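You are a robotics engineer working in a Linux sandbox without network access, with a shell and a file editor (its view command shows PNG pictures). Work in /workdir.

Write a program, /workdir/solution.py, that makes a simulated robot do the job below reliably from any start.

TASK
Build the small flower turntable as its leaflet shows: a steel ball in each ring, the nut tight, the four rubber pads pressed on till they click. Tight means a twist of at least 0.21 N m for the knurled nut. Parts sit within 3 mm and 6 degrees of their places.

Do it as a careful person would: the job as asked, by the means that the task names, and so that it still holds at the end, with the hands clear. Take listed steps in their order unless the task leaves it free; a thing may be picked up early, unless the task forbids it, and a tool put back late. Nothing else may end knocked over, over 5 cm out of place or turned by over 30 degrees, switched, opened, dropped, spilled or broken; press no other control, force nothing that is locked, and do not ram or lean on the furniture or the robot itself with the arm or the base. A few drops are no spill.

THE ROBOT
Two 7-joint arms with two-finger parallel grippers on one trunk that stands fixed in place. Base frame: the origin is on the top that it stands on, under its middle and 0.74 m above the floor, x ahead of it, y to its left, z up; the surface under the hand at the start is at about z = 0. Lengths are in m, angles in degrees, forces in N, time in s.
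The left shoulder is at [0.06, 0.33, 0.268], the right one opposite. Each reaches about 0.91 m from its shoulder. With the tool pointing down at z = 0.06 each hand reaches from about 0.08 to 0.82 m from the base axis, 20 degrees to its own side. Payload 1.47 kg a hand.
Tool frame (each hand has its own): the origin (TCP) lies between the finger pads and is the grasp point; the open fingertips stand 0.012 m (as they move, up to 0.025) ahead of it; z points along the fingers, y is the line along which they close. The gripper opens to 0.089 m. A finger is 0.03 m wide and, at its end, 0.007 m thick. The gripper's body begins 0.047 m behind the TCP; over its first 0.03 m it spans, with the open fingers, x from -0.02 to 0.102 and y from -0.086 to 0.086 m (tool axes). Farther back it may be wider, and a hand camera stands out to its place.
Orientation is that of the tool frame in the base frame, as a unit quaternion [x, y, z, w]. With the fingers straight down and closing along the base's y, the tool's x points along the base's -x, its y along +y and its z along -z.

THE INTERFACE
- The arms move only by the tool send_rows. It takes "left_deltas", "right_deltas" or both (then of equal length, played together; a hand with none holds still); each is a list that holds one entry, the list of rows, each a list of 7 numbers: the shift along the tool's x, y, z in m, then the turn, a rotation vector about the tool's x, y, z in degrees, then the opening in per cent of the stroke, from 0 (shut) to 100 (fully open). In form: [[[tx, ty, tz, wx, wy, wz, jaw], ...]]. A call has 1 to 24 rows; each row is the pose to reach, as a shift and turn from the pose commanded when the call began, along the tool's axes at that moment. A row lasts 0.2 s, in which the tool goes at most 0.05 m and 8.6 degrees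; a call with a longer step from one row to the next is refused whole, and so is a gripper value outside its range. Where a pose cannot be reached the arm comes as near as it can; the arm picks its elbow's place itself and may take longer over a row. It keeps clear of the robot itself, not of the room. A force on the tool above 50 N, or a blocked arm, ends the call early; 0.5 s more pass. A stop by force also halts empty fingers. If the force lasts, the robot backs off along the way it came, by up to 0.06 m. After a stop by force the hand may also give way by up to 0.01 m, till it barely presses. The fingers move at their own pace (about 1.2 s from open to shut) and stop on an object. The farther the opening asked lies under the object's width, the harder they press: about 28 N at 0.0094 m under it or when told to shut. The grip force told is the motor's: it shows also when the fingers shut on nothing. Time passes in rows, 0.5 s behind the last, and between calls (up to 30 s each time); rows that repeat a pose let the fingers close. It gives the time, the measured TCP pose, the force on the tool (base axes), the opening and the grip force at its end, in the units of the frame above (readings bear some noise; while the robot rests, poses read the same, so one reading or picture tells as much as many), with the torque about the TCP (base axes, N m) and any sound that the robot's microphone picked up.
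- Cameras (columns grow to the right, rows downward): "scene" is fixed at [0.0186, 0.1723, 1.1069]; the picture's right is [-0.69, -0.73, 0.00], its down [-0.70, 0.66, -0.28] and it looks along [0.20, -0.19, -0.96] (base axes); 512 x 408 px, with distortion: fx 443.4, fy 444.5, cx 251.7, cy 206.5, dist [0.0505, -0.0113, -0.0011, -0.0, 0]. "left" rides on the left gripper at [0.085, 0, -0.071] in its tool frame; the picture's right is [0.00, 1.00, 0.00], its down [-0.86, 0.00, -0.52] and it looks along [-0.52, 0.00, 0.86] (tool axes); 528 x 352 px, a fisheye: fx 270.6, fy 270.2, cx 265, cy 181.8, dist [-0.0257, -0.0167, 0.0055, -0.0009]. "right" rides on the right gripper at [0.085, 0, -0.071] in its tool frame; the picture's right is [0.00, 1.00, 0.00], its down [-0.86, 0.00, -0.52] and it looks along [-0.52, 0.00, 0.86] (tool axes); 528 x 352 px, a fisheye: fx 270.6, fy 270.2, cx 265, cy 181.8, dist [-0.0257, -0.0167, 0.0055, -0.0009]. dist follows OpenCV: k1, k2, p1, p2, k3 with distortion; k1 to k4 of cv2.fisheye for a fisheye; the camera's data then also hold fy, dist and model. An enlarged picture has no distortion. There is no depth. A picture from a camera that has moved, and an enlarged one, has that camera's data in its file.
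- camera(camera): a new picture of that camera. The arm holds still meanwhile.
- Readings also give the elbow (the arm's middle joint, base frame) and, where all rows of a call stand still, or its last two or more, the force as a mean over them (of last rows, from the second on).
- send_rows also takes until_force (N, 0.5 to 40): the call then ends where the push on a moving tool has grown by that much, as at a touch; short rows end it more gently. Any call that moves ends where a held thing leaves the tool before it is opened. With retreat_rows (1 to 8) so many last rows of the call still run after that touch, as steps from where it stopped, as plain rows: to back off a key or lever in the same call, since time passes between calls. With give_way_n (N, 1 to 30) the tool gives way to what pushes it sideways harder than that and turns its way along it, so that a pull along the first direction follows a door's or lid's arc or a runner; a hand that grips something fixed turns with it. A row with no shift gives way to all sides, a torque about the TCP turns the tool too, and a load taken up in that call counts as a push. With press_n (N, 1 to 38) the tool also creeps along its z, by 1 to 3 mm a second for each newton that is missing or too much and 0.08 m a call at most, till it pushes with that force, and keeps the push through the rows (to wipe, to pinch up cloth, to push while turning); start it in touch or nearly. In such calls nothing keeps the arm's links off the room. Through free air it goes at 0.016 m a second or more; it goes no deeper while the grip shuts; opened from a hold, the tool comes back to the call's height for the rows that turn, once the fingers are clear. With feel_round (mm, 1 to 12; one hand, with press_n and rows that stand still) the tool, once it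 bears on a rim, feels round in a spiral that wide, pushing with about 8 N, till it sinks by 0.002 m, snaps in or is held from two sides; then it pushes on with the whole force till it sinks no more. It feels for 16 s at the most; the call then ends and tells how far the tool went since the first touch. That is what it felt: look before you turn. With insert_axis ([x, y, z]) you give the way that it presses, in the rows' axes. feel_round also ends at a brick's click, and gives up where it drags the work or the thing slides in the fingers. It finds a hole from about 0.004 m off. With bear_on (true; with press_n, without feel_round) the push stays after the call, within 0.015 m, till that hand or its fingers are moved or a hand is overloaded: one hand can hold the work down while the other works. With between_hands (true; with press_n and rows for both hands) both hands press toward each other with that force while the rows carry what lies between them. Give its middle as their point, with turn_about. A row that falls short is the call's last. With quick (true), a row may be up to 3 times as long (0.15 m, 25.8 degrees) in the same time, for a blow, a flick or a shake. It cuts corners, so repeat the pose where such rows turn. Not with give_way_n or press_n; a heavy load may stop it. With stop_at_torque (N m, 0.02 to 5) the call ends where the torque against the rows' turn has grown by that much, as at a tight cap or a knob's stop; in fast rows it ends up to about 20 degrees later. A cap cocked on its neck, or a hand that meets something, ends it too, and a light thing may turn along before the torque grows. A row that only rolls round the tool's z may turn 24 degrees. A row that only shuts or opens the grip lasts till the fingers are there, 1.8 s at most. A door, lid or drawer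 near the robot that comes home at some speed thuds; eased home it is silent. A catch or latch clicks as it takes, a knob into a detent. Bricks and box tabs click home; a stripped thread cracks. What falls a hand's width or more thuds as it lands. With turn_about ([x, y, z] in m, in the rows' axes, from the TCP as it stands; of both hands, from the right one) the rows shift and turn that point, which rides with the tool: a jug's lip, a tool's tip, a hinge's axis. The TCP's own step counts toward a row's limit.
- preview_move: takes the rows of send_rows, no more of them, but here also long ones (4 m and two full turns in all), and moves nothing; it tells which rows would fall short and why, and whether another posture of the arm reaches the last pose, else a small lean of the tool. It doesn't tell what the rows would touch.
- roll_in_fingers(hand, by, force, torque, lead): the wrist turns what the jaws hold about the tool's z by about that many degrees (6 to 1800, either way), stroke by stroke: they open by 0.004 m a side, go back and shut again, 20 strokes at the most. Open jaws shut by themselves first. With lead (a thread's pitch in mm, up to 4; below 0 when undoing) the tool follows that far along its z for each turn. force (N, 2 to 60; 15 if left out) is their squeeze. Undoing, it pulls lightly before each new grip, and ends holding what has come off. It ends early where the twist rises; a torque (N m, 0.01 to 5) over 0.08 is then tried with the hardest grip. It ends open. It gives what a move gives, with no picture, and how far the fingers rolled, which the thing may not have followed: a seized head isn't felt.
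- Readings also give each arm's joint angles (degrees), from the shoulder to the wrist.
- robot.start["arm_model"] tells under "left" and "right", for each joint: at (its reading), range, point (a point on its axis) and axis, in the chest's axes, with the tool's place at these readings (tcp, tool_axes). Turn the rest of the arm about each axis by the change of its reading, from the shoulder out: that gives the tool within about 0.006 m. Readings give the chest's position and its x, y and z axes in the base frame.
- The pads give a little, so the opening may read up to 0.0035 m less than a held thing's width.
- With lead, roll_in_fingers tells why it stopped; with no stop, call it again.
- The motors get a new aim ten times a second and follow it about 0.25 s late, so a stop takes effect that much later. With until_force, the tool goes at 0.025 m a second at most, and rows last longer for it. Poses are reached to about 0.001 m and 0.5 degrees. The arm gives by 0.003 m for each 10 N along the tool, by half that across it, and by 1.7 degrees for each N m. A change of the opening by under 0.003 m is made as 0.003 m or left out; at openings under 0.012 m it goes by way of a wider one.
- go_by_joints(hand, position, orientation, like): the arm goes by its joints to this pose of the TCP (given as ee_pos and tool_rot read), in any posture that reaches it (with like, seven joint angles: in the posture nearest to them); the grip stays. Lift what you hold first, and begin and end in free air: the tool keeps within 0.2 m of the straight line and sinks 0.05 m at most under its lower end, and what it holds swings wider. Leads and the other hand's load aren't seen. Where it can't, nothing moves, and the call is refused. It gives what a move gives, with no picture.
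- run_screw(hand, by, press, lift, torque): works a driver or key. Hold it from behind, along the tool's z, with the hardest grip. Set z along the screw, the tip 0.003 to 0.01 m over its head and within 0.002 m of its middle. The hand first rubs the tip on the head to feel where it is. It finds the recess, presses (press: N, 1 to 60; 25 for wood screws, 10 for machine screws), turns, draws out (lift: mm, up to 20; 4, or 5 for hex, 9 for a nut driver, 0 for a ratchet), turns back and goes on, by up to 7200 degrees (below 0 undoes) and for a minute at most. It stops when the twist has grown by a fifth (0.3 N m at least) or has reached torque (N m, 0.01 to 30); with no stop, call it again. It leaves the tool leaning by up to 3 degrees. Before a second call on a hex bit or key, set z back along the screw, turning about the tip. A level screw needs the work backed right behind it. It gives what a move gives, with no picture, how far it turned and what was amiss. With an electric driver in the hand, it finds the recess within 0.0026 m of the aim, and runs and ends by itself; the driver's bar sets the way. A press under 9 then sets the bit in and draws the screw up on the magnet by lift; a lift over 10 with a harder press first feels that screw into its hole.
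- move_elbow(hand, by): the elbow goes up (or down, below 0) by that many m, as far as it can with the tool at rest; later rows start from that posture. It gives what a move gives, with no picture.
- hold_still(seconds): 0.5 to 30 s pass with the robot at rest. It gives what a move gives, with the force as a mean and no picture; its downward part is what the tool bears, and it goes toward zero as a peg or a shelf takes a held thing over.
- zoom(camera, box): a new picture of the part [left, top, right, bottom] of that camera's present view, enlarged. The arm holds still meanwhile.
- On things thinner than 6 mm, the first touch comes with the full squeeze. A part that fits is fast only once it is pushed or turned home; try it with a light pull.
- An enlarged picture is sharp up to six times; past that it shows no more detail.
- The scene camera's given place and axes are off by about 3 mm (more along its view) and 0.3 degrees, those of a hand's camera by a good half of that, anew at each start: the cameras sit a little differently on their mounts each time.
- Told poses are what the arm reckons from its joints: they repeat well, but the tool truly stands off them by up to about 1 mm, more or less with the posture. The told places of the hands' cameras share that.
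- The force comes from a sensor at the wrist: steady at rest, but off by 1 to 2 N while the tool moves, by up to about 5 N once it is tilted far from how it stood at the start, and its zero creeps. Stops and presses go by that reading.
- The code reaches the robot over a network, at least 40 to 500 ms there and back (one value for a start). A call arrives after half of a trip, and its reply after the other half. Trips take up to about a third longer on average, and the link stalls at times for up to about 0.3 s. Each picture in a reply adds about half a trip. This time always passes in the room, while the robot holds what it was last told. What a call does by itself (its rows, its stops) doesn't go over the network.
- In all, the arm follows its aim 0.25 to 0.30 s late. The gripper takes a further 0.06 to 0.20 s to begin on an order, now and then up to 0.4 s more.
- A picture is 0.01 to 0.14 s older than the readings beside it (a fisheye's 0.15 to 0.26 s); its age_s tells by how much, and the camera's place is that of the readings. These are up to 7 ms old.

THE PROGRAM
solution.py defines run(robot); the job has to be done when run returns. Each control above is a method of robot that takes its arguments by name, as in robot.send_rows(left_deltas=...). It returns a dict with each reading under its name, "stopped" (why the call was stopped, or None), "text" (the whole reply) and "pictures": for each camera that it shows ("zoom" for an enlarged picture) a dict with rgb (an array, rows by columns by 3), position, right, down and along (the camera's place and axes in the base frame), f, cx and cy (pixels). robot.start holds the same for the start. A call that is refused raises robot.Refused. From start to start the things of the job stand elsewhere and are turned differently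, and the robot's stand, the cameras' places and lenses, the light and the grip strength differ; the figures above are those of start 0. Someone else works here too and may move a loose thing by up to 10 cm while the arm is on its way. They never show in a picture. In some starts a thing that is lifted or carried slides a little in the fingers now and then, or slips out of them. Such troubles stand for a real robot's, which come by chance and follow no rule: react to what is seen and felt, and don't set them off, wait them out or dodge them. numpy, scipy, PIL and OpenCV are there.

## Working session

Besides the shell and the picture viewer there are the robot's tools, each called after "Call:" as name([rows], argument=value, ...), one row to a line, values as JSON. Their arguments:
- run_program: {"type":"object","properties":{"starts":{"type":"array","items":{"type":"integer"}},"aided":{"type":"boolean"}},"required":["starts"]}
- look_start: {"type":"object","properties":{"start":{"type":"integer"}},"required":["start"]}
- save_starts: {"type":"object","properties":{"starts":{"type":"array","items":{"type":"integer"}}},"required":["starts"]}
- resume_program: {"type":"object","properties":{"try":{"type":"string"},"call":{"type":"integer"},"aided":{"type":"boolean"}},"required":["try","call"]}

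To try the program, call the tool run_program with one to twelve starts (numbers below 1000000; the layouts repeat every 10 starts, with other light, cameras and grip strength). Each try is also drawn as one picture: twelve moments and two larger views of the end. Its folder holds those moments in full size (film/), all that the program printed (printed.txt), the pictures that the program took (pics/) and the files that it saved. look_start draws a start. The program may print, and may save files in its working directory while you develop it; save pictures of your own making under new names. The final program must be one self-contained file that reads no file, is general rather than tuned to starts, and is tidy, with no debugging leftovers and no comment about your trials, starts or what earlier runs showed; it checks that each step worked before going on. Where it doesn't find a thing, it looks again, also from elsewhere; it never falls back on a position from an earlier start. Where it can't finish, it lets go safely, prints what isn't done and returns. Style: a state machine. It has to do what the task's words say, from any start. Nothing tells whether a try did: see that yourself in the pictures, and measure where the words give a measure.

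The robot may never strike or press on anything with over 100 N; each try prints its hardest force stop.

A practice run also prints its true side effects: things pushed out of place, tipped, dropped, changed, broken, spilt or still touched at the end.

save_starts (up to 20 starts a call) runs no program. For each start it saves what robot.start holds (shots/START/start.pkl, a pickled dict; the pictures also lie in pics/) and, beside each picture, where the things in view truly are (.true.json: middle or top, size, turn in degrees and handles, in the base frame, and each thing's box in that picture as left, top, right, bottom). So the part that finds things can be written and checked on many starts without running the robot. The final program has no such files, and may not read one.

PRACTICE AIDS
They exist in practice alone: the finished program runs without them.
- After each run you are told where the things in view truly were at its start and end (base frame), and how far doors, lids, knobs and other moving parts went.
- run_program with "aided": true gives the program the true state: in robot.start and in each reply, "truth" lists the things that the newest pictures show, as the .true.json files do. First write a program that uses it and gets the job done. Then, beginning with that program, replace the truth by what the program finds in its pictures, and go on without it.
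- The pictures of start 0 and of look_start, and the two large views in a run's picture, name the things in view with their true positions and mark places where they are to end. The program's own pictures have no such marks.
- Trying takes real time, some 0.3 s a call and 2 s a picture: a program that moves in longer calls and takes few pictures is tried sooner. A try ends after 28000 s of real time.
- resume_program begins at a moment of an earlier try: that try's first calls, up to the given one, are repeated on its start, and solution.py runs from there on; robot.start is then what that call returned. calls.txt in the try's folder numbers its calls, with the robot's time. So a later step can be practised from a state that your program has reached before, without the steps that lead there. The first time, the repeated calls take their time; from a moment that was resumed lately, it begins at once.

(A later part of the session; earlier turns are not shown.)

```bash
cd /workdir; cat src/30_vision.py src/40_terrain.py
```

```text
# ---------------------------------------------------------------- pictures

def ramp(value, zero, one):
    return np.clip((value - zero) / (one - zero), 0, 1)


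def chroma(rgb):
    return np.log(rgb[..., ::2] + 4) - np.log(rgb[..., 1:2] + 4)


def colour_map(colour, rgb, table):
    """How well each pixel suits a colour, from 0 to 1; table is the table's chroma in that camera."""
    tint = chroma(rgb)
    warmth = tint[..., 0] - tint[..., 1]
    like_table = ramp(norm(tint - table) / max(norm(table), 0.2), 0.65, 0.35)
    if colour == "table":
        return like_table
    if colour == "brass":
        return ramp(warmth, 0.3, 0.7)
    if colour == "wood":
        return ramp(warmth, 0.0, 0.2)
    if colour == "black":
        light = rgb.mean(-1)
        around = cv2.medianBlur(light.astype(np.uint8), min(2 * (min(light.shape) // 3) + 1, 71))
        return ramp((light + 4) / (around + 4.0), 0.8, 0.55)
    return ramp(warmth, 0.55, 0.35) * (1 - like_table)


class Picture:
    """A hand camera's picture. Boxes (pose, low corner, high corner) in hides block its view."""

    def __init__(self, data, mount=Pose(ORIGIN), hides=(), table=None):
        self.rgb = data["rgb"].astype(np.float32)
        axes = np.array([data["right"], data["down"], data["along"]]).T
        self.camera = Pose(vec(*data["position"]), Rotation.from_matrix(axes).as_matrix()) @ mount
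        self.focus = vec(data["f"], data.get("fy", data["f"]))
        self.centre = vec(data["cx"], data["cy"])
        self.fisheye = data["dist"] if data.get("model") == "fisheye" else None
        self.size = vec(*self.rgb.shape[1::-1])
        self.hides = list(hides)
        self.table = table

    def project(self, points, camera=None):
        local = (camera or self.camera).inv() @ points
        flat = local[..., :2] / np.maximum(local[..., 2:], 1e-3)
        if self.fisheye is not None:
            off_axis = np.arctan(norm(flat))
            flat = unit(flat) * (off_axis * np.polyval([*self.fisheye[::-1], 1], off_axis ** 2))[..., None]
        return self.centre + self.focus * flat

    def pixels_per_metre(self, point):
        return self.focus[0] / norm(point - self.camera.p)

    def sees(self, points):
        pixels = self.project(points)
        seen = ((pixels > 3) & (pixels < self.size - 4)).all(-1)
        for pose, low, high in self.hides:
            eye = pose.inv() @ self.camera.p
            rays = pose.inv() @ points - eye + 1e-12
            a, b = (low - eye) / rays, (high - eye) / rays
            enters, leaves = np.minimum(a, b).max(-1), np.maximum(a, b).min(-1)
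            seen &= (enters > leaves) | (enters > 1) | (leaves < 0)
        return seen

    def sample(self, pixels, blur=0.0):
        rgb = cv2.GaussianBlur(self.rgb, (0, 0), blur) if blur > 0.5 else self.rgb
        return cv2.remap(rgb, pixels.astype(np.float32), None, cv2.INTER_LINEAR, borderMode=cv2.BORDER_REPLICATE)

    def top_view(self, xs, ys, z):
        """The level z as seen from above (x down the rows, y along them), and where it is seen."""
        points = np.stack(np.meshgrid(xs, ys, z, indexing="ij"), -1)[:, :, 0]
        shrink = (xs[1] - xs[0]) * self.pixels_per_metre(points.mean((0, 1)))
        return self.sample(self.project(points), 0.35 * shrink), self.sees(points)

    def find_edges(self, shape, pose, window):
        """Pairs the shape's edges with the picture's, looking up to window metres to each side."""
        points, along = shape.edges(pose.inv() @ self.camera.p)
        seen = self.sees(pose @ points)
        points, along = points[seen], along[seen]
        pixels = self.project(pose @ points)
        along = unit(self.project(pose @ (points + 1e-4 * along)) - pixels)
        across = along[:, ::-1] * (1, -1)
        if not len(points):
            return points, pixels, across, np.zeros(0, bool)
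        scale = self.pixels_per_metre(pose.p)
        window = max(1.5, window * scale)
        steps = np.arange(-int(2 * window) - 8, int(2 * window) + 9) / 2
        normal = pixels[:, None] + steps[:, None] * across[:, None]
        strips = [self.sample(normal + k * along[:, None]) for k in np.linspace(-1, 1, 5) * np.clip(0.0006 * scale, 1, 4)]
        slope = 2 * norm(gaussian_filter1d(np.mean(strips, 0), 1.6, axis=1, order=1))
        peak = (slope >= np.roll(slope, 1, 1)) & (slope > np.roll(slope, -1, 1)) & (abs(steps) <= window)
        best = np.argmax(peak * np.sqrt(slope) * np.exp(-(steps / window) ** 2), 1).clip(1, len(steps) - 2)
        before, top, after = (slope[np.arange(len(best)), best + k] for k in (-1, 0, 1))
        offset = steps[best] + np.clip(0.25 * (before - after) / np.minimum(before - 2 * top + after, -1e-6), -0.5, 0.5)
        return points, pixels + offset[:, None] * across, across, peak.any(1) & (top > self.faintest_edge)

    @cached_property
    def faintest_edge(self):
        smooth = cv2.GaussianBlur(self.rgb, (0, 0), 1.0)
        return 1.0 + 3.0 * np.quantile(norm(np.diff(smooth[::4], axis=1)), 0.4)


@dataclass
class Fit:
    pose: Pose
    score: float                # the share of the shape's edges that the pictures bear out
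    mount: Pose = None          # the correction of the camera's place, where that was fitted too


LEVEL = vec(0.01, 0.01, 0.0007, 0, 0, 10)       # how far a fit may shift (m) and turn (degrees) a thing
ANY_WAY = vec(0.01, 0.01, 0.005, 10, 10, 10)


def fit(shape, pose, pictures, freedom=LEVEL, window=0.002, mount_freedom=np.zeros(6)):
    """Moves the shape from pose till its edges lie on those of the pictures."""
    sigma = np.r_[freedom, mount_freedom]
    free = sigma > 0
    middle = shape.middle(pose)

    def unpack(x):
        v = np.zeros(12)
        v[free] = x * sigma[free]
        R = turn(*v[3:6])
        return Pose(middle + v[:3] + R @ (pose.p - middle), R @ pose.R), Pose(v[6:9], turn(*v[9:]))

    def pair_up(x, window):
        placed, mount = unpack(x)
        return [(picture, *picture.find_edges(shape, picture.camera @ mount.inv() @ picture.camera.inv() @ placed, window))
                for picture in pictures]

    def misses(x, pairs):
        placed, mount = unpack(x)
        return np.concatenate([((picture.project(placed @ points, picture.camera @ mount) - pixels) * across).sum(1)[found]
                               for picture, points, pixels, across, found in pairs])

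    def cost(x, pairs, tolerance):
        relative = misses(x, pairs) / tolerance
        weight = np.sqrt(60 * len(pictures) / max(len(relative), 60))
        return np.r_[weight * np.sign(relative) * np.sqrt(np.log1p(relative ** 2)), x]

    x = np.zeros(free.sum())
    scale = pictures[0].pixels_per_metre(middle)
    for width in np.geomspace(max(window, 0.0005), 0.0005, 5):
        x = least_squares(cost, x, args=(pair_up(x, width), max(0.4, width * scale / 4)), max_nfev=12).x
    pairs = pair_up(x, 0.0005)
    shown = sum(len(pair[1]) for pair in pairs)
    placed, mount = unpack(x)
    return Fit(placed, (abs(misses(x, pairs)) < max(0.9, 0.0004 * scale)).sum() / max(shown, 30), mount)


def edge_maps(rgb):
    """For eight directions across an edge: how clearly such an edge runs at or beside each pixel."""
    smooth = cv2.GaussianBlur(np.log(rgb + 12), (0, 0), 0.7)
    dx, dy = np.gradient(smooth, axis=(0, 1))
    slopes = [norm(dx * np.cos(a) + dy * np.sin(a)) for a in np.arange(8) * np.pi / 8]
    floor = 0.02 + 2 * np.median(slopes[0])
    clear = [(slopes[k] - slopes[k - 4]).clip(0) / (slopes[k] + floor) for k in range(8)]
    return [cv2.GaussianBlur(c.astype(np.float32), (0, 0), 0.6) for c in clear]


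def match(shape, poses, pictures, reach, cell, count=1):
    """Slides the shape, in each of the poses, by up to reach (in x, in y) over the pictures' top views.

    Returns the best count places as fits, scored by edges and colour.
    """
    centre = shape.middle(poses[0])
    level = centre[2] + abs(poses[0].R[2, 2]) * shape.height / 2
    slide = np.ceil(np.broadcast_to(reach, 2) / cell).astype(int)
    border = int((shape.radius + 1.3 * shape.height) / cell) + 2
    xs, ys = (centre[k] + cell * np.arange(-slide[k] - border, slide[k] + border + 1) for k in (0, 1))
    sums = np.zeros((len(poses), 2, 2, *(2 * slide + 1)), np.float32)
    for picture in pictures:
        rgb, seen = picture.top_view(xs, ys, level)
        seen = seen.astype(np.float32)
        maps = [m * seen for m in edge_maps(rgb) + [colour_map(shape.colour, rgb, picture.table).astype(np.float32)]]
        eye = picture.camera.p if np.max(reach) < 0.04 else centre + 2 * UP

        def cells(points):
            return (eye + (points - eye) * (level - eye[2]) / (points[:, 2:] - eye[2]) - centre)[:, :2] / cell + border

        for pose, total in zip(poses, sums):
            points, along = shape.edges(pose.inv() @ eye)
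            points, along = (column[::len(points) // 130 + 1] for column in (points, along))
            along = cells(pose @ (points + 1e-4 * along)) - cells(pose @ points)
            directions = np.round(bearing(along.T) / 22.5 + 4).astype(int) % 8
            for cue, spots, layers in ((0, points, directions), (1, shape.face, itertools.repeat(8))):
                for (i, j), layer in zip(np.round(cells(pose @ spots)).astype(int).clip(0, 2 * border), layers):
                    window = np.s_[i:i + 2 * slide[0] + 1, j:j + 2 * slide[1] + 1]
                    total[cue, 0] += maps[layer][window] / len(spots)
                    total[cue, 1] += seen[window] / len(spots)
    edge, colour = np.moveaxis(sums[:, :, 0] / np.maximum(sums[:, :, 1], 0.6), 1, 0)
    scores = edge * (0.25 + 0.75 * colour)
    which, score = scores.argmax(0), scores.max(0)
    fits = []
    for _ in range(count):
        i, j = np.unravel_index(score.argmax(), score.shape)
        fits.append(Fit(poses[which[i, j]].shifted(vec(i - slide[0], j - slide[1], 0) * cell), float(score[i, j])))
        cv2.circle(score, (int(j), int(i)), int(1.5 * shape.radius / cell), 0, -1)
    return fits


# ---------------------------------------------------------------- the hand's bulk and what is in its way

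CAMERA = Pose(vec(0.085, 0, -0.071), turn(y=-31.2) @ turn(z=90))
STROKE = 0.089
POSTS = [(0.0, 0.0, 0.065), (0.06, 0.33, 0.077), (0.06, -0.33, 0.077)]      # the robot's own: x, y, radius


def fingertip(gap):
    """How far the fingertips stand ahead of the TCP at this opening."""
    return np.sqrt(0.055 ** 2 - (0.0355 - (STROKE - gap) / 2) ** 2) - 0.0305


def finger_boxes(gap):
    """Boxes (low corner, high corner) round the fingers in the tool frame, the two ends first."""
    tip = fingertip(gap)
    steps = [(0.0075, tip - 0.012, tip), (0.014, tip - 0.03, tip - 0.012), (0.042, -0.047, tip - 0.03)]
    boxes = []
    for thickness, back, front in steps:
        boxes.append((vec(-0.015, gap / 2, back), vec(0.015, gap / 2 + thickness, front)))
        boxes.append((vec(-0.015, -gap / 2 - thickness, back), vec(0.015, -gap / 2, front)))
    return boxes


def box_surface(low, high, pitch):
    grid = np.stack(np.meshgrid(*(np.linspace(a, b, int((b - a) / pitch) + 2) for a, b in zip(low, high))), -1)
    return grid[(np.isclose(grid, low) | np.isclose(grid, high)).any(-1)]


@lru_cache(maxsize=None)
def hand_points(gap):
    """Points on the fingers and points on the rest of the hand and wrist, in the tool frame."""
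    body = [((-0.02, -0.07, -0.077), (0.02, 0.07, -0.047), 0.008),
            ((0.02, -0.03, -0.1), (0.102, 0.03, -0.047), 0.008),
            ((-0.04, -0.06, -0.16), (0.04, 0.06, -0.077), 0.02),
            ((-0.05, -0.05, -0.33), (0.05, 0.05, -0.16), 0.03)]
    return (np.concatenate([box_surface(*box, 0.006) for box in finger_boxes(gap)]),
            np.concatenate([box_surface(*box) for box in body]))


def lowest_finger(pose, gap):
    return (pose @ np.concatenate([corners(*box) for box in finger_boxes(gap)[:2]]))[:, 2].min()


class Terrain:
    """The heights of whatever stands on the table, on a grid."""
    CELL = 0.002
    XS, YS = np.arange(-0.2, 0.9, CELL), np.arange(-0.8, 0.8, CELL)

    def __init__(self, things, room=0.0):
        heights = np.zeros((len(self.XS), len(self.YS)), np.float32)
        pieces = [thing.pose @ piece for thing in things for piece in thing.shape.pieces]
        pieces += [ring_points(radius, 0.35, 32) + (x, y, 0) for x, y, radius in POSTS]
        for piece in sorted(pieces, key=lambda points: points[:, 2].max()):
            hull = cv2.convexHull(np.stack(self.cells(piece)[::-1], -1).astype(np.int32))
            cv2.fillConvexPoly(heights, hull, float(piece[:, 2].max()))
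        self.widened = {0: np.maximum(heights, np.float32(room))}

    def cells(self, points):
        return tuple(np.round((points[..., k] - axis[0]) / self.CELL).astype(int).clip(0, len(axis) - 1)
                     for k, axis in enumerate((self.XS, self.YS)))

    def heights(self, margin=0):
        """The grid with everything widened by margin."""
        if margin not in self.widened:
            size = 2 * round(margin / self.CELL) + 1
            self.widened[margin] = cv2.dilate(self.widened[0], cv2.getStructuringElement(cv2.MORPH_ELLIPSE, (size, size)))
        return self.widened[margin]

    def under(self, points, margin=0):
        return self.heights(margin)[self.cells(points)]

    def clearance(self, points, margin=0):
        return (points[:, 2] - self.under(points, margin)).min()

    def crowding(self, pose, gap, give=0.0):
        """A price for the lack of room round the hand; the fingertips may reach give into what is under them."""
        fingers, body = (pose @ points for points in hand_points(round(gap, 3)))
        for margin, price in ((0.002, np.inf), (0.004, 12), (0.008, 4), (0.014, 2), (0.024, 1)):
            if self.clearance(fingers, margin) < -give or self.clearance(body, margin) < margin / 2:
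                return price
        return 0


def table_chroma(pictures):
    views = [picture.top_view(np.arange(0.12, 0.5, 0.005), np.arange(-0.42, 0.42, 0.005), 0.0) for picture in pictures]
    return np.median(np.concatenate([chroma(rgb[seen]) for rgb, seen in views]), 0)


def room_heights(pictures, things):
    """Where the table ends, a wall is taken to stand; ahead it leans back as steeply as the leaflet does."""
    table = Terrain(things).heights(0.02) > 0
    for picture in pictures:
        rgb, seen = picture.top_view(Terrain.XS, Terrain.YS, 0.0)
        table |= seen & (colour_map("table", cv2.blur(rgb, (3, 3)), picture.table) > 0.5)
    table = cv2.morphologyEx(table.astype(np.uint8), cv2.MORPH_OPEN, np.ones((5, 5), np.uint8))
    table = cv2.morphologyEx(table, cv2.MORPH_CLOSE, np.ones((25, 25), np.uint8))
    beyond = np.logical_or.accumulate((table == 0) & (Terrain.XS[:, None] > 0.2))
    heights = (1.6 * Terrain.CELL * np.cumsum(beyond, 0)).clip(0, 0.3)
    side_walls = beyond[np.searchsorted(Terrain.XS, 0.3)]
    heights[:, np.convolve(side_walls, np.ones(51), "same") > 0] = 0.35
    return heights
```

```bash
cd /workdir; cat src/50_arm.py
```

```text
# ---------------------------------------------------------------- one arm

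class Dropped(Trouble):
    """The held part has left the fingers."""


class Joints:
    """The arm's own model, to keep clear of joint limits, where the elbow would swing out."""

    def __init__(self, start, side):
        model = start["arm_model"][side]
        self.rest, self.axes = vec(*model["at"]), unit(vec(*model["axis"]))
        self.points = vec(*model["point"]) + start["chest position"]
        self.tool = Pose(vec(*model["tcp"]) + start["chest position"],
                         Rotation.from_matrix(vec(*model["tool_axes"]).T).as_matrix())
        self.limits = vec(*model["range"]) + np.outer((8, 8, 8, 2, 8, 8, 6), (1, -1))
        self.sense = 1 if side == "right" else -1

    def azimuth(self, point):
        return bearing(point - self.points[0])

    def spin(self, pose):
        """The wrist's roll at this pose, from -180 to 180."""
        return wrap(self.azimuth(pose.p) - pose.yaw - 180)

    def solve(self, pose, seed=None):
        """The joint angles next to seed, or else with the elbow upright; None if out of reach."""
        upright = seed is None
        q = vec(self.sense * self.azimuth(pose.p), 0, 0, 125, 0, 55, self.sense * self.spin(pose)) if upright else seed
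        for _ in range(40):
            moved, points, axes = Pose(ORIGIN), [], []
            for point, axis, angle in zip(self.points, self.axes, q - self.rest):
                points.append(moved @ point)
                axes.append(moved.R @ axis)
                R = turn(*axis * angle)
                moved = moved @ Pose(point - R @ point, R)
            tool = moved @ self.tool
            error = np.r_[pose.p - tool.p, 0.3 * cv2.Rodrigues(pose.R @ tool.R.T)[0].ravel()]
            if norm(error) < 3e-4:
                within = (q > self.limits[:, 0]).all() and (q < self.limits[:, 1]).all()
                return q if within and abs(q[5]) > 8 and q[3] > 25 else None
            jacobian = np.c_[np.cross(axes, tool.p - points), 0.3 * vec(*axes)].T
            if upright:
                jacobian[:, 2] = 0
            step = jacobian.T @ np.linalg.solve(jacobian @ jacobian.T + 1e-4 * np.eye(6), error)
            q = q + np.degrees(step * min(1, 0.3 / abs(step).max()))
        return None


def blend(a, b, share):
    return Pose(a.p + (b.p - a.p) * share, turn(*turn_vector(b.R @ a.R.T) * share) @ a.R)


def between(a, b, stride, degrees=7.5):
    """Poses in even steps from a (left out) to b."""
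    count = int(max(norm(b.p - a.p) / stride, norm(turn_vector(b.R @ a.R.T)) / degrees)) + 1
    return [blend(a, b, (i + 1) / count) for i in range(count)]


class Arm:
    def __init__(self, robot, side):
        self.robot, self.side = robot, side
        self.joints = Joints(robot.start, side)
        self.lens = Picture(robot.start["pictures"][side])
        self.mount = Pose(ORIGIN)       # how the camera truly sits, relative to its told place
        self.table = None               # the table's chroma as this camera shows it
        self.opening = STROKE
        self.load = None                # the held part: a Thing, its pose in the tool frame
        self.load_width = 0.0
        self.heard = ""
        self.read(robot.start)

    def read(self, reply, meant=None):
        """Takes in a reply. As the joints stick and slip, the aim is kept as a mean over several moves."""
        self.pose = Pose(vec(*reply[f"{self.side}_ee_pos"]), Rotation.from_quat(reply[f"{self.side}_tool_rot"]).as_matrix())
        self.gap = reply[f"{self.side}_finger_gap"]
        self.angles = vec(*reply[f"{self.side}_joint angles"])
        self.stopped = reply["stopped"] or ""
        self.heard += str(reply.get("heard") or "")
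        if meant is None or self.stopped or norm(meant.p - self.pose.p) > 0.002:
            self.aim, self.doubt = self.pose, 1.0
        else:
            self.doubt += 0.05 + (norm(meant.p - self.aim.p) / 0.1) ** 2
            self.doubt /= self.doubt + 1
            self.aim = blend(meant, self.pose, self.doubt)
        if self.load and ("left the tool" in self.stopped or self.gap < self.load_width - 0.006):
            name, self.load = self.load.shape.name, None
            raise Dropped(f"the {name} slipped out of the fingers")

    def call(self, control, **arguments):
        try:
            return getattr(self.robot, control)(**arguments)
        except self.robot.Refused as refusal:
            raise Trouble(f"{control} was refused: {refusal}") from refusal

    def send(self, poses, **options):
        jaw = float(np.clip(100 * self.opening / STROKE, 0, 100))
        steps = [self.aim.inv() @ pose for pose in poses]
        rows = [[*step.p.tolist(), *turn_vector(step.R).tolist(), jaw] for step in steps]
        self.read(self.call("send_rows", **{f"{self.side}_deltas": [rows]}, **options), poses[-1])

    def follow(self, path):
        for first in range(0, len(path), 24):
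            rows = path[first:first + 24]
            self.send(rows)
            if self.stopped or norm(self.pose.p - rows[-1].p) > 0.008:
                raise Trouble(f"the {self.side} arm didn't get through: {self.stopped or 'out of reach'}")

    def move(self, pose, stride=0.02):
        self.follow(between(self.aim, pose, stride))

    def settle(self, pose):
        """Goes to a pose near by and takes out what is left of the error."""
        for _ in range(3):
            if norm(self.aim.p - pose.p) < 0.00025 and norm(turn_vector(pose.R @ self.aim.R.T)) < 0.3:
                return
            self.move(pose, 0.015)

    def lower(self, z, force=3.0):
        """Sinks towards the height z; tells whether the hand met something."""
        stride = max(0.002, (self.pose.p[2] - z) / 20)
        self.send(between(self.aim, self.aim.at_height(z), stride), until_force=force)
        return bool(self.stopped)

    def rise(self, by):
        self.move(self.aim.shifted(UP * by), 0.012)

    def set_fingers(self, opening):
        self.opening = opening
        self.send([self.aim])

    def jump(self, pose):
        """Goes by joints into the posture with the elbow upright; for free air only."""
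        angles = self.joints.solve(pose)
        if angles is None:
            raise Trouble(f"the {self.side} arm has no posture for a pose")
        self.read(self.call("go_by_joints", hand=self.side, position=pose.p.tolist(),
                            orientation=Rotation.from_matrix(pose.R).as_quat().tolist(), like=angles.tolist()))

    def travel(self, goal, terrain):
        """Goes to a pose in free air, over whatever lies between; what is held is carried low."""
        if not self.load and abs(self.angles[2]) > 20 and self.joints.solve(self.pose) is not None:
            self.jump(self.pose)
        for extra, arc, lean_pace in itertools.product((0, 0.06, 0.14), (0, 1), (1, 4, 0.25)):
            path = self.lifted(self.ground_track(goal, arc, lean_pace), terrain, extra)
            angles = self.angles
            if all((angles := self.joints.solve(pose, angles)) is not None for pose in path[1::2] + path[-1:]):
                return self.follow(self.paced(path))
        raise Trouble(f"the {self.side} arm finds no way")

    def ground_track(self, goal, arc, lean_pace):
        """Poses up to the goal, on a line or an arc about the shoulder, the wrist rolling within its range."""
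        ends = (self.pose, goal)
        shoulder = self.joints.points[0]
        azimuths = [self.joints.azimuth(end.p) for end in ends]
        spins = [self.joints.spin(end) for end in ends]
        if abs(self.angles[6]) > 120 and spins[0] * self.joints.sense * self.angles[6] < 0:
            spins[0] -= 360 * np.sign(spins[0])
        leans = [turn_vector(turn(z=-end.yaw) @ end.R @ FINGERS_DOWN) for end in ends]
        count = int(max(norm(goal.p - self.pose.p) / 0.01, abs(spins[1] - spins[0]) / 4, norm(leans[1] - leans[0]) / 2)) + 2
        track = []
        for s in np.linspace(0, 1, count):
            def mix(a, b, share=s):
                return a + (b - a) * share
            p = mix(self.pose.p, goal.p)
            if arc:
                p[:2] = (shoulder + polar(mix(*(norm((end.p - shoulder)[:2]) for end in ends)), mix(*azimuths)))[:2]
            share = s ** lean_pace if lean_pace >= 1 else 1 - (1 - s) ** (1 / lean_pace)
            yaw = self.joints.azimuth(p) - 180 - mix(*spins)
            track.append(Pose(p, turn(z=yaw) @ turn(*mix(*leans, share)) @ FINGERS_DOWN))
        return track

    def lifted(self, track, terrain, extra):
        """The track raised over the terrain, with an upright stretch at each end."""
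        bulk = np.concatenate(hand_points(round(max(self.gap, self.opening), 3)))
        if self.load:
            bulk = np.r_[bulk, self.load.shape.points(self.load.pose), self.load.pose @ self.load.shape.face]
        headroom, least = (0.012, 0.03) if self.load else (0.025, 0.085)
        needed = vec(*[pose.p[2] - min(terrain.clearance(pose @ bulk, 0.01) - headroom, (pose @ bulk)[:, 2].min() - least)
                       for pose in track]) + extra
        along = np.cumsum([0] + [norm((b.p - a.p)[:2]) + 0.002 for a, b in zip(track, track[1:])])
        if needed.max() > 0.33:
            needed = np.minimum(needed, max(0.33, track[0].p[2], track[-1].p[2]))
        needed[[0, -1]] = np.maximum(needed[[0, -1]], (track[0].p[2], track[-1].p[2]))
        heights = (needed - 0.8 * (abs(along[:, None] - along) - 0.015).clip(0)).max(1)
        heights = np.minimum(np.maximum.accumulate(heights), np.maximum.accumulate(heights[::-1])[::-1])
        raised = [pose.at_height(z) for pose, z in zip(track, heights)]
        return [track[0]] + between(track[0], raised[0], 0.01) + raised + between(raised[-1], track[-1], 0.01)

    def paced(self, path):
        """Thins a dense path out to rows that are short near its ends and longer between them."""
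        stride = 0.028 if self.load else 0.045
        rows = [path[0]]
        for pose, following in zip(path[1:], path[2:]):
            limit = min(stride, 0.012 + 0.4 * min(norm(pose.p - path[0].p), norm(pose.p - path[-1].p)))
            if norm(following.p - rows[-1].p) > limit or norm(turn_vector(following.R @ rows[-1].R.T)) > 7.4:
                rows += between(rows[-1], pose, stride)
        return rows[1:] + between(rows[-1], path[-1], stride)

    def picture(self, data):
        hides = [(self.pose, low - 0.001, high + 0.001) for low, high in finger_boxes(self.gap)]
        hides.append((self.pose, vec(-0.04, -0.08, -0.16), vec(0.022, 0.08, -0.047)))
        return Picture(data, self.mount, hides, self.table)

    def overview(self):
        return self.picture(self.call("camera", camera=self.side)["pictures"][self.side])

    def look(self, point, radius):
        """An enlarged picture of what lies within radius of the point."""
        pixels = self.lens.project(point + ring_points(radius, count=16), self.pose @ CAMERA)
        low, high = pixels.min(0).clip(0, self.lens.size), pixels.max(0).clip(0, self.lens.size)
        half = int(np.clip((high - low).max() / 2, 44, 150))
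        u, v = ((low + high) / 2).clip(half, self.lens.size - half).astype(int).tolist()
        return self.picture(self.call("zoom", camera=self.side, box=[u - half, v - half, u + half, v + half])["pictures"]["zoom"])
```

```bash
cd /workdir; sed -n 1,300p src/60_job.py
```

```text
# ---------------------------------------------------------------- telling parts in pictures

FLAT = vec(0.01, 0.01, 0.0002, 0, 0, 10)
GOOD_FIT = 0.55
BALL_GLINT = 0.6


def variants(shape, pose, span=None, step=3.0):
    """The pose turned about its own axis through span degrees, or through the shape's whole period."""
    if not shape.period:
        return [pose]
    span = min(span or shape.period, shape.period)
    return [Pose(pose.p, pose.R @ turn(z=angle)) for angle in np.arange(-span / 2, span / 2 + 0.1, step)]


def resting_ways(shape, place):
    """Groups of poses in which the shape may have come to rest at the place."""
    ways = [variants(shape, Pose(place), step=5.0)]
    if shape in (BUSH, PAD):
        ways.append([shape.resting(place, turn(z=angle) @ turn(y=90)) for angle in range(0, 180, 12)])
    return ways


def locate(shape, pose, picture, reach, span=None, freedom=LEVEL):
    """Finds the shape within reach of pose."""
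    cell = 0.002 if shape.radius > 0.02 else 0.0007
    rough = match(shape, variants(shape, pose, span), [picture], reach, cell)[0]
    found = fit(shape, rough.pose, [picture], freedom, 1.5 * cell)
    if shape is BALL:
        found.score *= glint(picture, found.pose) > BALL_GLINT
    return found


def glint(picture, pose):
    """The contrast within the outline of a ball at this pose; a polished ball always shows much."""
    middle = BALL.middle(pose)
    spots = np.concatenate([ring_points(r, count=int(r * 8000)) for r in np.linspace(0.001, 0.0055, 8)])
    spots = middle + spots @ swing(UP, unit(picture.camera.p - middle)).T
    light = np.log(picture.sample(picture.project(spots)[None]).mean(-1) + 8)
    return np.ptp(np.quantile(light, (0.1, 0.99)))


def sits_at(shape, pose, picture):
    if shape is BALL:
        return glint(picture, pose) > BALL_GLINT
    found = fit(shape, pose, [picture], vec(0.0005, 0.0005, 0.002, 0, 0, 2), 0.0015)
    return found.score > GOOD_FIT and norm(found.pose.p - pose.p) < 0.0025


# ---------------------------------------------------------------- the job

@dataclass(eq=False)
class Thing:
    shape: Shape
    pose: Pose
    holder: "Thing" = None                          # the block, for a ball in one of its pockets
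    tried: list = field(default_factory=list)       # tool axes of the grips tried on it so far


@dataclass
class Handling:
    count: int
    width: float        # between the fingers
    play: float         # how much wider the fingers open round it
    tip: float          # the fingertips' height over its foot
    rim: float          # its foot's height where it meets the spindle, bush, ring or peg
    seat: float         # its foot's height when it is home


PARTS = {
    BUSH: Handling(1, 0.018, 0.014, 0.012, SPINDLE_TOP, BASE_TOP),
    CAGE: Handling(1, 0.034, 0.008, 0.0064, 0.049, BASE_TOP),
    BALL: Handling(8, 0.016, 0.012, 0.0036, 0.029, BASE_TOP),
    DISC: Handling(1, 0.036, 0.016, 0.002, 0.049, 0.036),
    WASHER: Handling(1, 0.028, 0.012, 0.001, SPINDLE_TOP, 0.049),
    NUT: Handling(1, 0.030, 0.012, 0.001, SPINDLE_TOP, 0.057),
    PAD: Handling(4, 0.024, 0.012, 0.008, PEG_TOP, DISC_TOP),
}
PIN_TIP = Shape("pin", "plain", 0.004, 0.0, solids=[([(0.004, -0.005), (0.004, -0.0011), (0.0029, 0)], ORIGIN)])
THREAD_START = 0.064
THREAD_PITCH_MM = 1.25
TIGHTENING_TORQUE = 0.3
SQUEEZE = 0.0105
HOVER = 0.06
MOST_TRIES = 8


class State(Enum):
    SURVEY = auto()
    CALIBRATE = auto()
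    INSPECT = auto()
    SEARCH = auto()
    APPROACH = auto()
    PICK = auto()
    MOUNT = auto()
    TIGHTEN = auto()
    SET_DOWN = auto()
    RECOVER = auto()
    FINISHED = auto()


class Job:
    def __init__(self, robot):
        self.arms = [Arm(robot, "right"), Arm(robot, "left")]
        self.arm = None                             # the one at work; the other is parked
        self.room = 0.0
        self.centre = None                          # the middle of the base's foot
        self.levels = {}                            # the table's height there, as each arm reckons it
        self.turns = {CAGE: 0.0, DISC: 0.0}
        self.loose = []
        self.mounted = {shape: set() for shape in PARTS}
        self.nut_tight = False
        self.kind = BUSH                            # the kind of part being worked on
        self.part, self.grip = None, None
        self.last_seen = None
        self.tries, self.best = 0, 0

    # ---- what is known

    def seat(self, shape, index=0):
        offset = ORIGIN
        if shape is BALL:
            offset = turn(z=self.turns[CAGE]) @ RINGS[index]
        if shape is PAD:
            offset = turn(z=self.turns[DISC]) @ PEGS[index]
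        return Pose(self.centre + offset + UP * PARTS[shape].seat, turn(z=self.turns.get(shape, 0)))

    def terrain(self, without=None):
        stack = [Thing(shape, self.seat(shape, index)) for shape in PARTS for index in self.mounted[shape]]
        things = [Thing(BASE, Pose(self.centre))] + stack + self.loose
        return Terrain([thing for thing in things if thing is not without], self.room)

    def relocate(self, thing, pose):
        change = pose @ thing.pose.inv()
        for other in self.loose:
            if thing in (other, other.holder):
                other.pose = change @ other.pose

    def forget(self, thing):
        self.loose = [other for other in self.loose if thing not in (other, other.holder)]
        self.last_seen = thing.pose.p

    def add(self, shape, pose):
        thing = Thing(shape, pose)
        self.loose.append(thing)
        if shape is TRAY and len(self.mounted[BALL]) < len(RINGS):
            self.loose += [Thing(BALL, pose @ Pose(pocket), thing) for pocket in POCKETS]

    def undone(self):
        left = [f"{shape.name} ({how.count - len(self.mounted[shape])} to go)"
                for shape, how in PARTS.items() if len(self.mounted[shape]) < how.count]
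        return left + ["tightening the nut"] * (not self.nut_tight)

    # ---- getting about

    def park(self, arm):
        sense = arm.joints.sense
        goal = Pose(vec(0.30, -0.33 * sense, 0.52), tool_axes(-90 * sense))
        if arm.pose.p[2] < 0.34:
            arm.travel(Pose(vec(0.33, -0.22 * sense, 0.40), goal.R), self.terrain())
        arm.jump(goal)

    def take(self, arm):
        if self.arm not in (None, arm):
            self.park(self.arm)
        self.arm = arm

    def go(self, pose):
        self.arm.travel(pose, self.terrain())

    def cheapest(self, options, opening, terrain, give=0.0, above=HOVER):
        """Of options (price, arm, pose, ...), the cheapest that has room and is in reach, also from above."""
        def total(price, arm, pose, *_):
            spin = arm.joints.spin(pose)
            return (price + terrain.crowding(pose, opening, give) + 2 * ramp(abs(spin), 140, 170)
                    + abs(spin - arm.joints.spin(arm.pose)) / 200)

        for price, arm, pose, *rest in sorted(((total(*option), *option[1:]) for option in options), key=lambda o: o[0]):
            if price < np.inf and all(arm.joints.solve(pose.shifted(UP * z)) is not None for z in (0, above)):
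                return arm, pose, *rest
        raise Trouble("there is no room or reach for the hand")

    def detour(self, arm, point):
        """A price for using this arm at this point."""
        return 3 * (arm is not self.arm) + 60 * max(0.0, arm.joints.sense * point[1] - 0.06)

    def hover(self, point, arms, lean=0.0, anchor=ORIGIN):
        """Brings the anchor, a point in the tool frame, to the point, with any of the arms and any yaw."""
        turned = [tool_axes(yaw, lean) for yaw in range(0, 360, 15)]
        options = [(self.detour(arm, point), arm, Pose(point - R @ anchor, R)) for arm in arms for R in turned]
        arm, pose = self.cheapest(options, STROKE, self.terrain(), above=0.0)
        self.take(arm)
        self.go(pose)

    # ---- looking for things

    def sweep(self, shape, near, levels):
        """Looks for the shape from above, first round near and then all over the table."""
        grid = [vec(x, y, 0) for x in (0.17, 0.37, 0.55) for y in np.arange(-0.5, 0.51, 0.2)]
        for spot in [vec(*near[:2], 0)] + sorted(grid, key=lambda spot: norm(spot - near)):
            try:
                self.hover(spot + UP * 0.42, self.arms, -14, CAMERA.p)
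            except Trouble:
                continue
            self.arm.set_fingers(STROKE)
            pose = self.pick_out(shape, spot, levels)
            if pose:
                return pose
        raise Trouble(f"the {shape.name} is nowhere to be seen")

    def pick_out(self, shape, spot, levels):
        picture = self.arm.look(spot, 0.15 + shape.radius)
        terrain = self.terrain()
        small = shape.radius < 0.02
        guesses = []
        for level in levels:
            for poses in resting_ways(shape, spot + UP * level):
                for guess in match(shape, poses, [picture], 0.15, 0.0012 if small else 0.003, 25 if small else 2):
                    middle = shape.middle(guess.pose)
                    if not small or abs(terrain.under(middle) - level) < 0.004 and terrain.under(middle, 0.004) < level + 0.008:
                        guesses.append(guess)
        for guess in sorted(guesses, key=lambda guess: -guess.score)[:4]:
            if guess.score > 0.2:
                close = self.arm.look(shape.middle(guess.pose), shape.radius + 0.02)
                found = self.identify(shape, guess.pose, close, 0.006)
                if found.score > GOOD_FIT + 0.1:
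                    return found.pose
        return None

    @staticmethod
    def identify(shape, pose, picture, reach):
        """Locates a loose thing; a large one may lean, and a pad may have either end up or ahead."""
        found = locate(shape, pose, picture, reach, 24)
        if shape is PAD:
            middle = shape.middle(found.pose)
            other = fit(shape, Pose(2 * middle - found.pose.p, found.pose.R @ turn(y=180)), [picture], window=0.001)
            return other if other.score > found.score + 0.03 else found
        if shape in (CAGE, DISC) and found.score < 0.8:
            leaning = fit(shape, found.pose, [picture], ANY_WAY, 0.008)
            return leaning if leaning.score > found.score + 0.1 else found
        return found

    # ---- states

    def survey(self):
        """Looks over the table from high up and maps the parts and the room."""
        self.take(None)
        for arm in self.arms:
            arm.set_fingers(STROKE)
            if arm.pose.p[2] < 0.41:
                arm.move(arm.pose.at_height(0.42), 0.04)
        for arm in self.arms:
            self.park(arm)
        pictures = []
        for arm in self.arms:
            own = []
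            for y, lean in ((0.0, -12), (0.17, -10), (0.32, -8)):
                R = tool_axes(-90 * arm.joints.sense, lean)
                arm.jump(Pose(vec(0.32 + 0.02 * (self.tries % 3), -y * arm.joints.sense, 0.44) - R @ CAMERA.p, R))
                own.append(arm.overview())
            arm.table = table_chroma(own)
            for picture in own:
                picture.table = arm.table
            pictures += own
            self.park(arm)

        def candidates(shape, z=0.0, cell=0.003, count=1):
            poses = variants(shape, Pose(vec(0.33, 0, z)), step=5.0)
            return [found.pose for found in match(shape, poses, pictures, (0.29, 0.58), cell, count) if found.score > 0.2]

        turntable = candidates(DISC, PARTS[DISC].seat) if self.mounted[DISC] else candidates(BASE)
        if not turntable:
            raise Trouble("the base isn't in sight")
        self.centre, self.loose = vec(*turntable[0].p[:2], 0), []
        for shape in (CAGE, DISC, TRAY):
            for pose in candidates(shape) if not self.mounted.get(shape) else ():
                self.add(shape, pose)
        self.room = room_heights(pictures, self.loose + [Thing(BASE, Pose(self.centre))])
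        for shape in (NUT, BUSH, PAD, WASHER):
            terrain = self.terrain()
            clear = [pose for pose in candidates(shape, 0.0, 0.0015, 40) if terrain.under(pose.p, 0.012) < 0.005]
            for pose in clear[:PARTS[shape].count - len(self.mounted[shape])]:
                self.add(shape, pose)
        return State.CALIBRATE

    def calibrate(self):
        """Finds how a hand's camera truly sits: feels the base's height, then sees it from three sides."""
        arm = next((arm for arm in self.arms[::-1] if arm not in self.levels), None)
        if arm is None:
            return State.INSPECT

        def sight(radius):
            arm.call("hold_still", seconds=0.5)
            picture = arm.look(self.centre + UP * BASE_TOP, radius)
            found = locate(BASE, Pose(self.centre), picture, 0.02, freedom=ANY_WAY)
            if found.score < GOOD_FIT:
                self.centre = self.sweep(BASE, self.centre, [0.0]).p
                raise Trouble("the base has been moved")
            return picture, found.pose.p
```

```bash
cd /workdir; sed -n 300,600p src/60_job.py
```

```text
        self.hover(self.centre + UP * 0.17, [arm])
        first, self.centre = sight(0.11)
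        feel = Pose(vec(*self.centre[:2], BASE_TOP + fingertip(0.04)), tool_axes(arm.pose.yaw))
        arm.opening = 0.04
        arm.move(feel.shifted(UP * 0.06))
        if not arm.lower(feel.p[2] - 0.005) or abs(arm.pose.p[2] - feel.p[2]) > 0.004:
            raise Trouble("the base's top wasn't felt at its height")
        level = self.centre[2] = arm.pose.p[2] - fingertip(arm.gap) - BASE_TOP
        arm.rise(0.07)
        arm.set_fingers(STROKE)
        pictures, terrain = [first], self.terrain()
        for spin in (-115, 0, 115):
            pose = Pose(self.centre + UP * 0.115, tool_axes(arm.joints.azimuth(self.centre) - 180 - spin))
            if terrain.crowding(pose, STROKE) < 4:
                arm.jump(pose)
                pictures.append(sight(0.09)[0])
        found = fit(BASE, Pose(self.centre), pictures, vec(0.01, 0.01, 0, 0.3, 0.3, 0), 0.005,
                    mount_freedom=vec(0.002, 0.002, 0.003, 0.2, 0.2, 0.2))
        if found.score < 0.7:
            raise Trouble("the pictures of the base don't agree")
        arm.mount, self.levels[arm] = arm.mount @ found.mount, level
        return State.CALIBRATE

    def inspect(self):
        """Looks at the turntable from above and takes from the picture where it is and what is on it."""
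        self.hover(self.centre + UP * 0.16, [self.arm] if self.arm else self.arms)
        self.centre[2] = self.levels[self.arm]
        picture = self.arm.look(self.centre + UP * 0.035, 0.105)
        covered = bool(self.mounted[DISC])
        top, pose = (DISC, self.seat(DISC)) if covered else (BASE, Pose(self.centre))
        found = locate(top, pose, picture, 0.012, freedom=FLAT)
        if found.score < 0.45:
            if covered and self.kind is DISC:
                self.mounted[DISC].clear()
            else:
                self.centre[:2] = self.sweep(top, self.centre, [pose.p[2]]).p[:2]
            raise Trouble("the turntable isn't as it was left")
        self.centre[:2] = found.pose.p[:2]
        if covered:
            self.turns[DISC] = found.pose.yaw
        elif self.kind in (CAGE, BALL, DISC):
            self.turns[CAGE] = locate(CAGE, self.seat(CAGE), picture, 0.004, freedom=FLAT).pose.yaw
        expected = len(self.mounted[self.kind])
        for shape in {self.kind, BALL if self.kind is DISC and not covered else self.kind}:
            self.mounted[shape] = {index for index in range(PARTS[shape].count)
                                   if sits_at(shape, self.seat(shape, index), picture)}
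        if len(self.mounted[self.kind]) < expected:
            self.last_seen = self.centre.copy()
            raise Trouble(f"a {self.kind.name} isn't in its place")
        progress = sum(map(len, self.mounted.values()))
        if progress > self.best:
            self.best, self.tries = progress, 0
        due = [shape for shape, how in PARTS.items() if len(self.mounted[shape]) < how.count]
        if not due:
            return State.FINISHED
        self.kind = due[0]
        return State.APPROACH

    def search(self):
        """Looks for a part that isn't where it was, or has fallen."""
        shape = self.kind
        if shape is BALL and not any(thing.shape is TRAY for thing in self.loose):
            shape = TRAY
        levels = [0.0]
        if shape.radius < 0.02:
            levels += [DISC.height, DISC_TOP if self.mounted[DISC] else BASE_TOP]
        self.add(shape, self.sweep(shape, self.centre if self.last_seen is None else self.last_seen, levels))
        return State.APPROACH

    def approach(self):
        """Chooses the next part and a grip for it, and looks at it from right above that grip."""
        shape, how = self.kind, PARTS[self.kind]
        known = [thing for thing in self.loose if thing.shape is shape]
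        if not known:
            return State.SEARCH
        self.part = part = min(known, key=lambda thing: (len(thing.tried), thing.holder is not None, -thing.pose.p[0]))
        arm, grip = self.plan_grip(part)
        if arm is not self.arm:
            self.take(arm)
            return State.INSPECT
        arm.opening = how.width + how.play
        self.go(grip.shifted(UP * HOVER))
        before, target = part.pose, part.holder or part
        picture = arm.look(target.shape.middle(target.pose), target.shape.radius + 0.018)
        found = self.identify(target.shape, target.pose, picture, 0.014)
        if found.score < GOOD_FIT:
            print(f"The {target.shape.name} isn't where it was; looking for it.")
            self.forget(target)
            self.tries += 1
            return State.SEARCH
        self.relocate(target, found.pose if 3 < found.pose.tilt < 45 else found.pose.at_height(
            found.pose.p[2] + target.shape.middle(target.pose)[2] - target.shape.middle(found.pose)[2]))
        if part.holder and not sits_at(BALL, part.pose, picture):
            self.loose.remove(part)
            return State.APPROACH
        self.grip = part.pose @ before.inv() @ grip
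        if norm(self.grip.p - grip.p) > 0.008 or norm(turn_vector(part.pose.R @ before.R.T)) > 6:
            return State.APPROACH
        return State.PICK

    def plan_grip(self, part):
        shape, how, pose = part.shape, PARTS[part.shape], part.pose
        foot = shape.points(pose)[:, 2].min()
        lying = 45 < pose.tilt < 135
        ways = [(yaw, lean) for yaw in range(0, 360, 10) for lean in (0, 6, 12, 18, 22)]
        if lying:
            ahead = bearing(-pose.R[:, 2])
            ways = [(yaw, lean) for yaw in (ahead, ahead + 180)[:1 + (shape is BUSH)] for lean in (24, 18, 12)]
        elif shape.radius > 0.02:
            ways = [(yaw, 0) for yaw in pose.yaw + np.arange(0, 360, 180 if shape is DISC else 15)]
        options = []
        for yaw, lean in ways:
            R = tool_axes(yaw, lean)
            grip = Pose(shape.middle(pose) - R @ vec(-0.003 if lying else min(lean / 1500, 0.008), 0, fingertip(how.width) - 0.004), R)
            grip.p[2] += foot + (0.001 if lying else how.tip) - lowest_finger(grip, how.width)
            if 3 < pose.tilt < 45:
                R = swing(UP, pose.R[:, 2]) @ R
                grip = Pose(pose @ (UP * how.tip) - R @ (UP * fingertip(how.width)), R)
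            price = (24 - lean if lying or pose.tilt > 135 else lean) / 2
            price += sum(3 for earlier in part.tried if norm(turn_vector(R @ earlier.T)) < 25)
            options += [(price + self.detour(arm, grip.p), arm, grip) for arm in self.arms]
        return self.cheapest(options, how.width + how.play, self.terrain(part), 0.001)

    def pick(self):
        """Feels for what the part stands on, grips the part at a known height over that and lifts it."""
        arm, part, grip = self.arm, self.part, self.grip
        shape, how = part.shape, PARTS[part.shape]
        part.tried.append(grip.R)
        heights = shape.points(part.pose)[:, 2]
        ends = grip @ np.concatenate([box_surface(*box, 0.004) for box in finger_boxes(arm.opening)[:2]])
        floor = heights.min() + 0.006 if shape is CAGE else self.terrain(part).under(ends).max()
        touch = grip.shifted(UP * (floor - lowest_finger(grip, arm.opening)))
        arm.settle(touch.shifted(UP * (heights.max() + 0.004 - floor)))
        error = ORIGIN
        if 3 < part.pose.tilt < 45 or floor < heights.min() - 0.002:
            if arm.lower(grip.p[2]) and arm.pose.p[2] > grip.p[2] + 0.002:
                raise Trouble(f"the fingers didn't get down beside the {shape.name}")
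        elif arm.lower(touch.p[2] - 0.004) and abs(arm.pose.p[2] - touch.p[2]) < 0.003:
            error = UP * (lowest_finger(arm.pose, arm.gap) - floor)
        else:
            raise Trouble(f"the fingers didn't get down beside the {shape.name}")
        arm.move(grip.shifted(error))
        arm.set_fingers(how.width - SQUEEZE)
        if not -0.004 < arm.gap - how.width < 0.0015:
            raise Trouble(f"the fingers didn't close on the {shape.name}")
        held = arm.pose.inv() @ part.pose.shifted(error)
        if shape is BALL:
            held = Pose(BALL.middle(held) + UP * BALL.radius, FINGERS_DOWN)
        held.p[1] = 0.0
        self.forget(part)
        arm.load, arm.load_width = Thing(shape, held), how.width
        arm.rise(0.016)
        return State.MOUNT if part.pose.tilt < 3 else State.SET_DOWN

    def mount(self):
        """Carries the part over its place, lines the two up by a close picture and lowers it home."""
        arm, load = self.arm, self.arm.load
        shape, how = load.shape, PARTS[load.shape]
        options = [(0.0, arm, Pose(self.seat(shape, index).p, turn(z=angle)) @ load.pose.inv(), index)
                   for index in set(range(how.count)) - self.mounted[shape]
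                   for angle in self.turns[CAGE] + np.arange(0, 360, 45 if shape is DISC else 15)]
        _, home, index = self.cheapest(options, how.width + 0.008, self.terrain(), 0.008)
        seat = self.seat(shape, index)

        def with_foot_at(height):
            return home.shifted(UP * (height - how.seat))

        wide_bore = shape in (CAGE, DISC)
        over = with_foot_at(SPINDLE_TOP + 0.008 if wide_bore else how.rim + 0.03)
        self.go(over)
        arm.settle(over)
        if wide_bore and arm.lower(with_foot_at(how.rim + 0.003).p[2]):
            raise Trouble(f"the {shape.name} doesn't go over the spindle")
        if shape is not BALL:
            tip = seat.p + UP * ((SPINDLE_TOP if wide_bore else how.rim) - how.seat)
            expected = arm.pose @ load.pose
            picture = arm.look((tip + shape.middle(expected)) / 2, 0.03)
            found = fit(shape, expected, [picture], vec(0.002, 0.002, 0.0003, 0.5, 0.5, 2 * wide_bore))
            if found.score < 0.5 or norm(found.pose.p - expected.p) > 0.003:
                raise Trouble(f"the {shape.name} has slid in the fingers")
            load.pose = arm.pose.inv() @ found.pose
            found = fit(PIN_TIP, Pose(tip), [picture], vec(0.001, 0.001, 0, 0, 0, 0), 0.0015)
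            if found.score > GOOD_FIT:
                seat = seat.shifted(found.pose.p - tip)
            home = home.shifted(seat.p - (home @ load.pose).p)
        arm.settle(with_foot_at(how.rim + 0.003))
        if shape is PAD:
            self.press_on(home)
        else:
            self.insert(with_foot_at(THREAD_START) if shape is NUT else home)
        if wide_bore:
            self.turns[shape] = (arm.pose @ load.pose).yaw
        self.mounted[shape].add(index)
        arm.load = None
        if shape is NUT:
            return State.TIGHTEN
        arm.set_fingers(how.width + 0.008)
        arm.rise(0.04)
        return State.INSPECT

    def insert(self, home):
        arm = self.arm
        reached = home.p[2] + (0.009 if arm.load.shape is BALL else 0.0025)
        arm.lower(home.p[2] - 0.003, 4.0)
        for spiral in (2, 3, 5):
            if arm.pose.p[2] > reached:
                arm.send([arm.aim] * 2, press_n=8, feel_round=spiral)
        if arm.pose.p[2] > reached:
            raise Trouble(f"the {arm.load.shape.name} doesn't go home")

    def press_on(self, home):
        arm = self.arm
        arm.heard = ""
        arm.lower(home.p[2], 4.0)
        arm.lower(home.p[2] - 0.008, 24.0)
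        print("pad", arm.heard, (arm.pose.p - home.p) * 1000)

    def tighten(self):
        arm = self.arm
        for _ in range(6):
            arm.read(arm.call("roll_in_fingers", hand=arm.side, by=1080, force=15,
                              torque=TIGHTENING_TORQUE, lead=THREAD_PITCH_MM))
            if arm.stopped:
                break
        self.nut_tight = "torque asked for" in arm.stopped
        arm.opening = PARTS[NUT].width + PARTS[NUT].play
        arm.rise(0.04)
        return State.INSPECT

    def set_down(self):
        """Stands the held part on a free spot of the table, to be taken afresh."""
        arm, load = self.arm, self.arm.load
        shape, how = load.shape, PARTS[load.shape]
        terrain = self.terrain()
        spots = vec(*itertools.product(np.arange(0.18, 0.56, 0.02), np.arange(-0.42, 0.43, 0.02), (0.0,)))
        free = [spot for spot in spots if terrain.under(spot + ring_points(shape.radius + 0.004), 0.008).max() == 0
                and terrain.under(spot, 0.024) == 0]
        free.sort(key=lambda spot: norm(spot - arm.pose.p))
        now = arm.pose.R @ load.pose.R
        if shape is BUSH and (load.pose.R[0, 2] < -0.5 or now[2, 2] < -0.5):
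            load.pose = load.pose @ Pose(UP * shape.height, turn(y=180))
        tool = swing(load.pose.R[:, 2], UP)
        if Pose(ORIGIN, tool).tilt < 135:
            tool = tool_axes(0, -56)
        options = []
        for spot, angle in itertools.product(free[:120:3], range(0, 360, 20)):
            R = turn(z=angle) @ tool
            pose = shape.resting(spot, R @ load.pose.R) @ load.pose.inv()
            options.append((10 * norm(spot - arm.pose.p), arm, pose, spot))
        _, pose, spot = self.cheapest(options, how.width + how.play, terrain, 0.004)
        self.go(pose.shifted(UP * 0.02))
        arm.lower(pose.p[2] - 0.008)
        arm.load, self.last_seen = None, spot
        upright = (pose @ load.pose).tilt < 30
        arm.set_fingers(how.width + how.play)
        arm.rise(0.05)
        if upright:
            self.add(shape, Pose(spot, turn(z=(pose @ load.pose).yaw)))
        return State.APPROACH

    def recover(self):
        """Gets the hand clear after a mishap and has another look."""
        self.tries += 1
        arm = self.arm
        if arm and arm.load:
            arm.rise(max(0.01, SPINDLE_TOP + 0.015 - arm.load.shape.points(arm.pose @ arm.load.pose)[:, 2].min()))
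            return State.SET_DOWN
        if arm and arm.pose.p[2] < 0.13:
            self.last_seen = arm.pose.p
            arm.set_fingers(max(arm.opening, arm.gap + 0.008))
            arm.rise(0.14 - arm.pose.p[2])
        if self.tries > MOST_TRIES:
            return State.FINISHED
        return State.SURVEY if self.centre is None or self.tries % 3 == 0 else State.CALIBRATE

    def run(self):
        state = State.SURVEY
        while state is not State.FINISHED and self.tries <= MOST_TRIES + 3:
            try:
                state = getattr(self, state.name.lower())()
            except Trouble as trouble:
                print(f"{state.name}: {trouble}.")
                state = State.RECOVER
        self.take(None)
        print("Not done: " + ", ".join(self.undone()) + "." if self.undone() else "The turntable is built.")


def run(robot):
    Job(robot).run()
```

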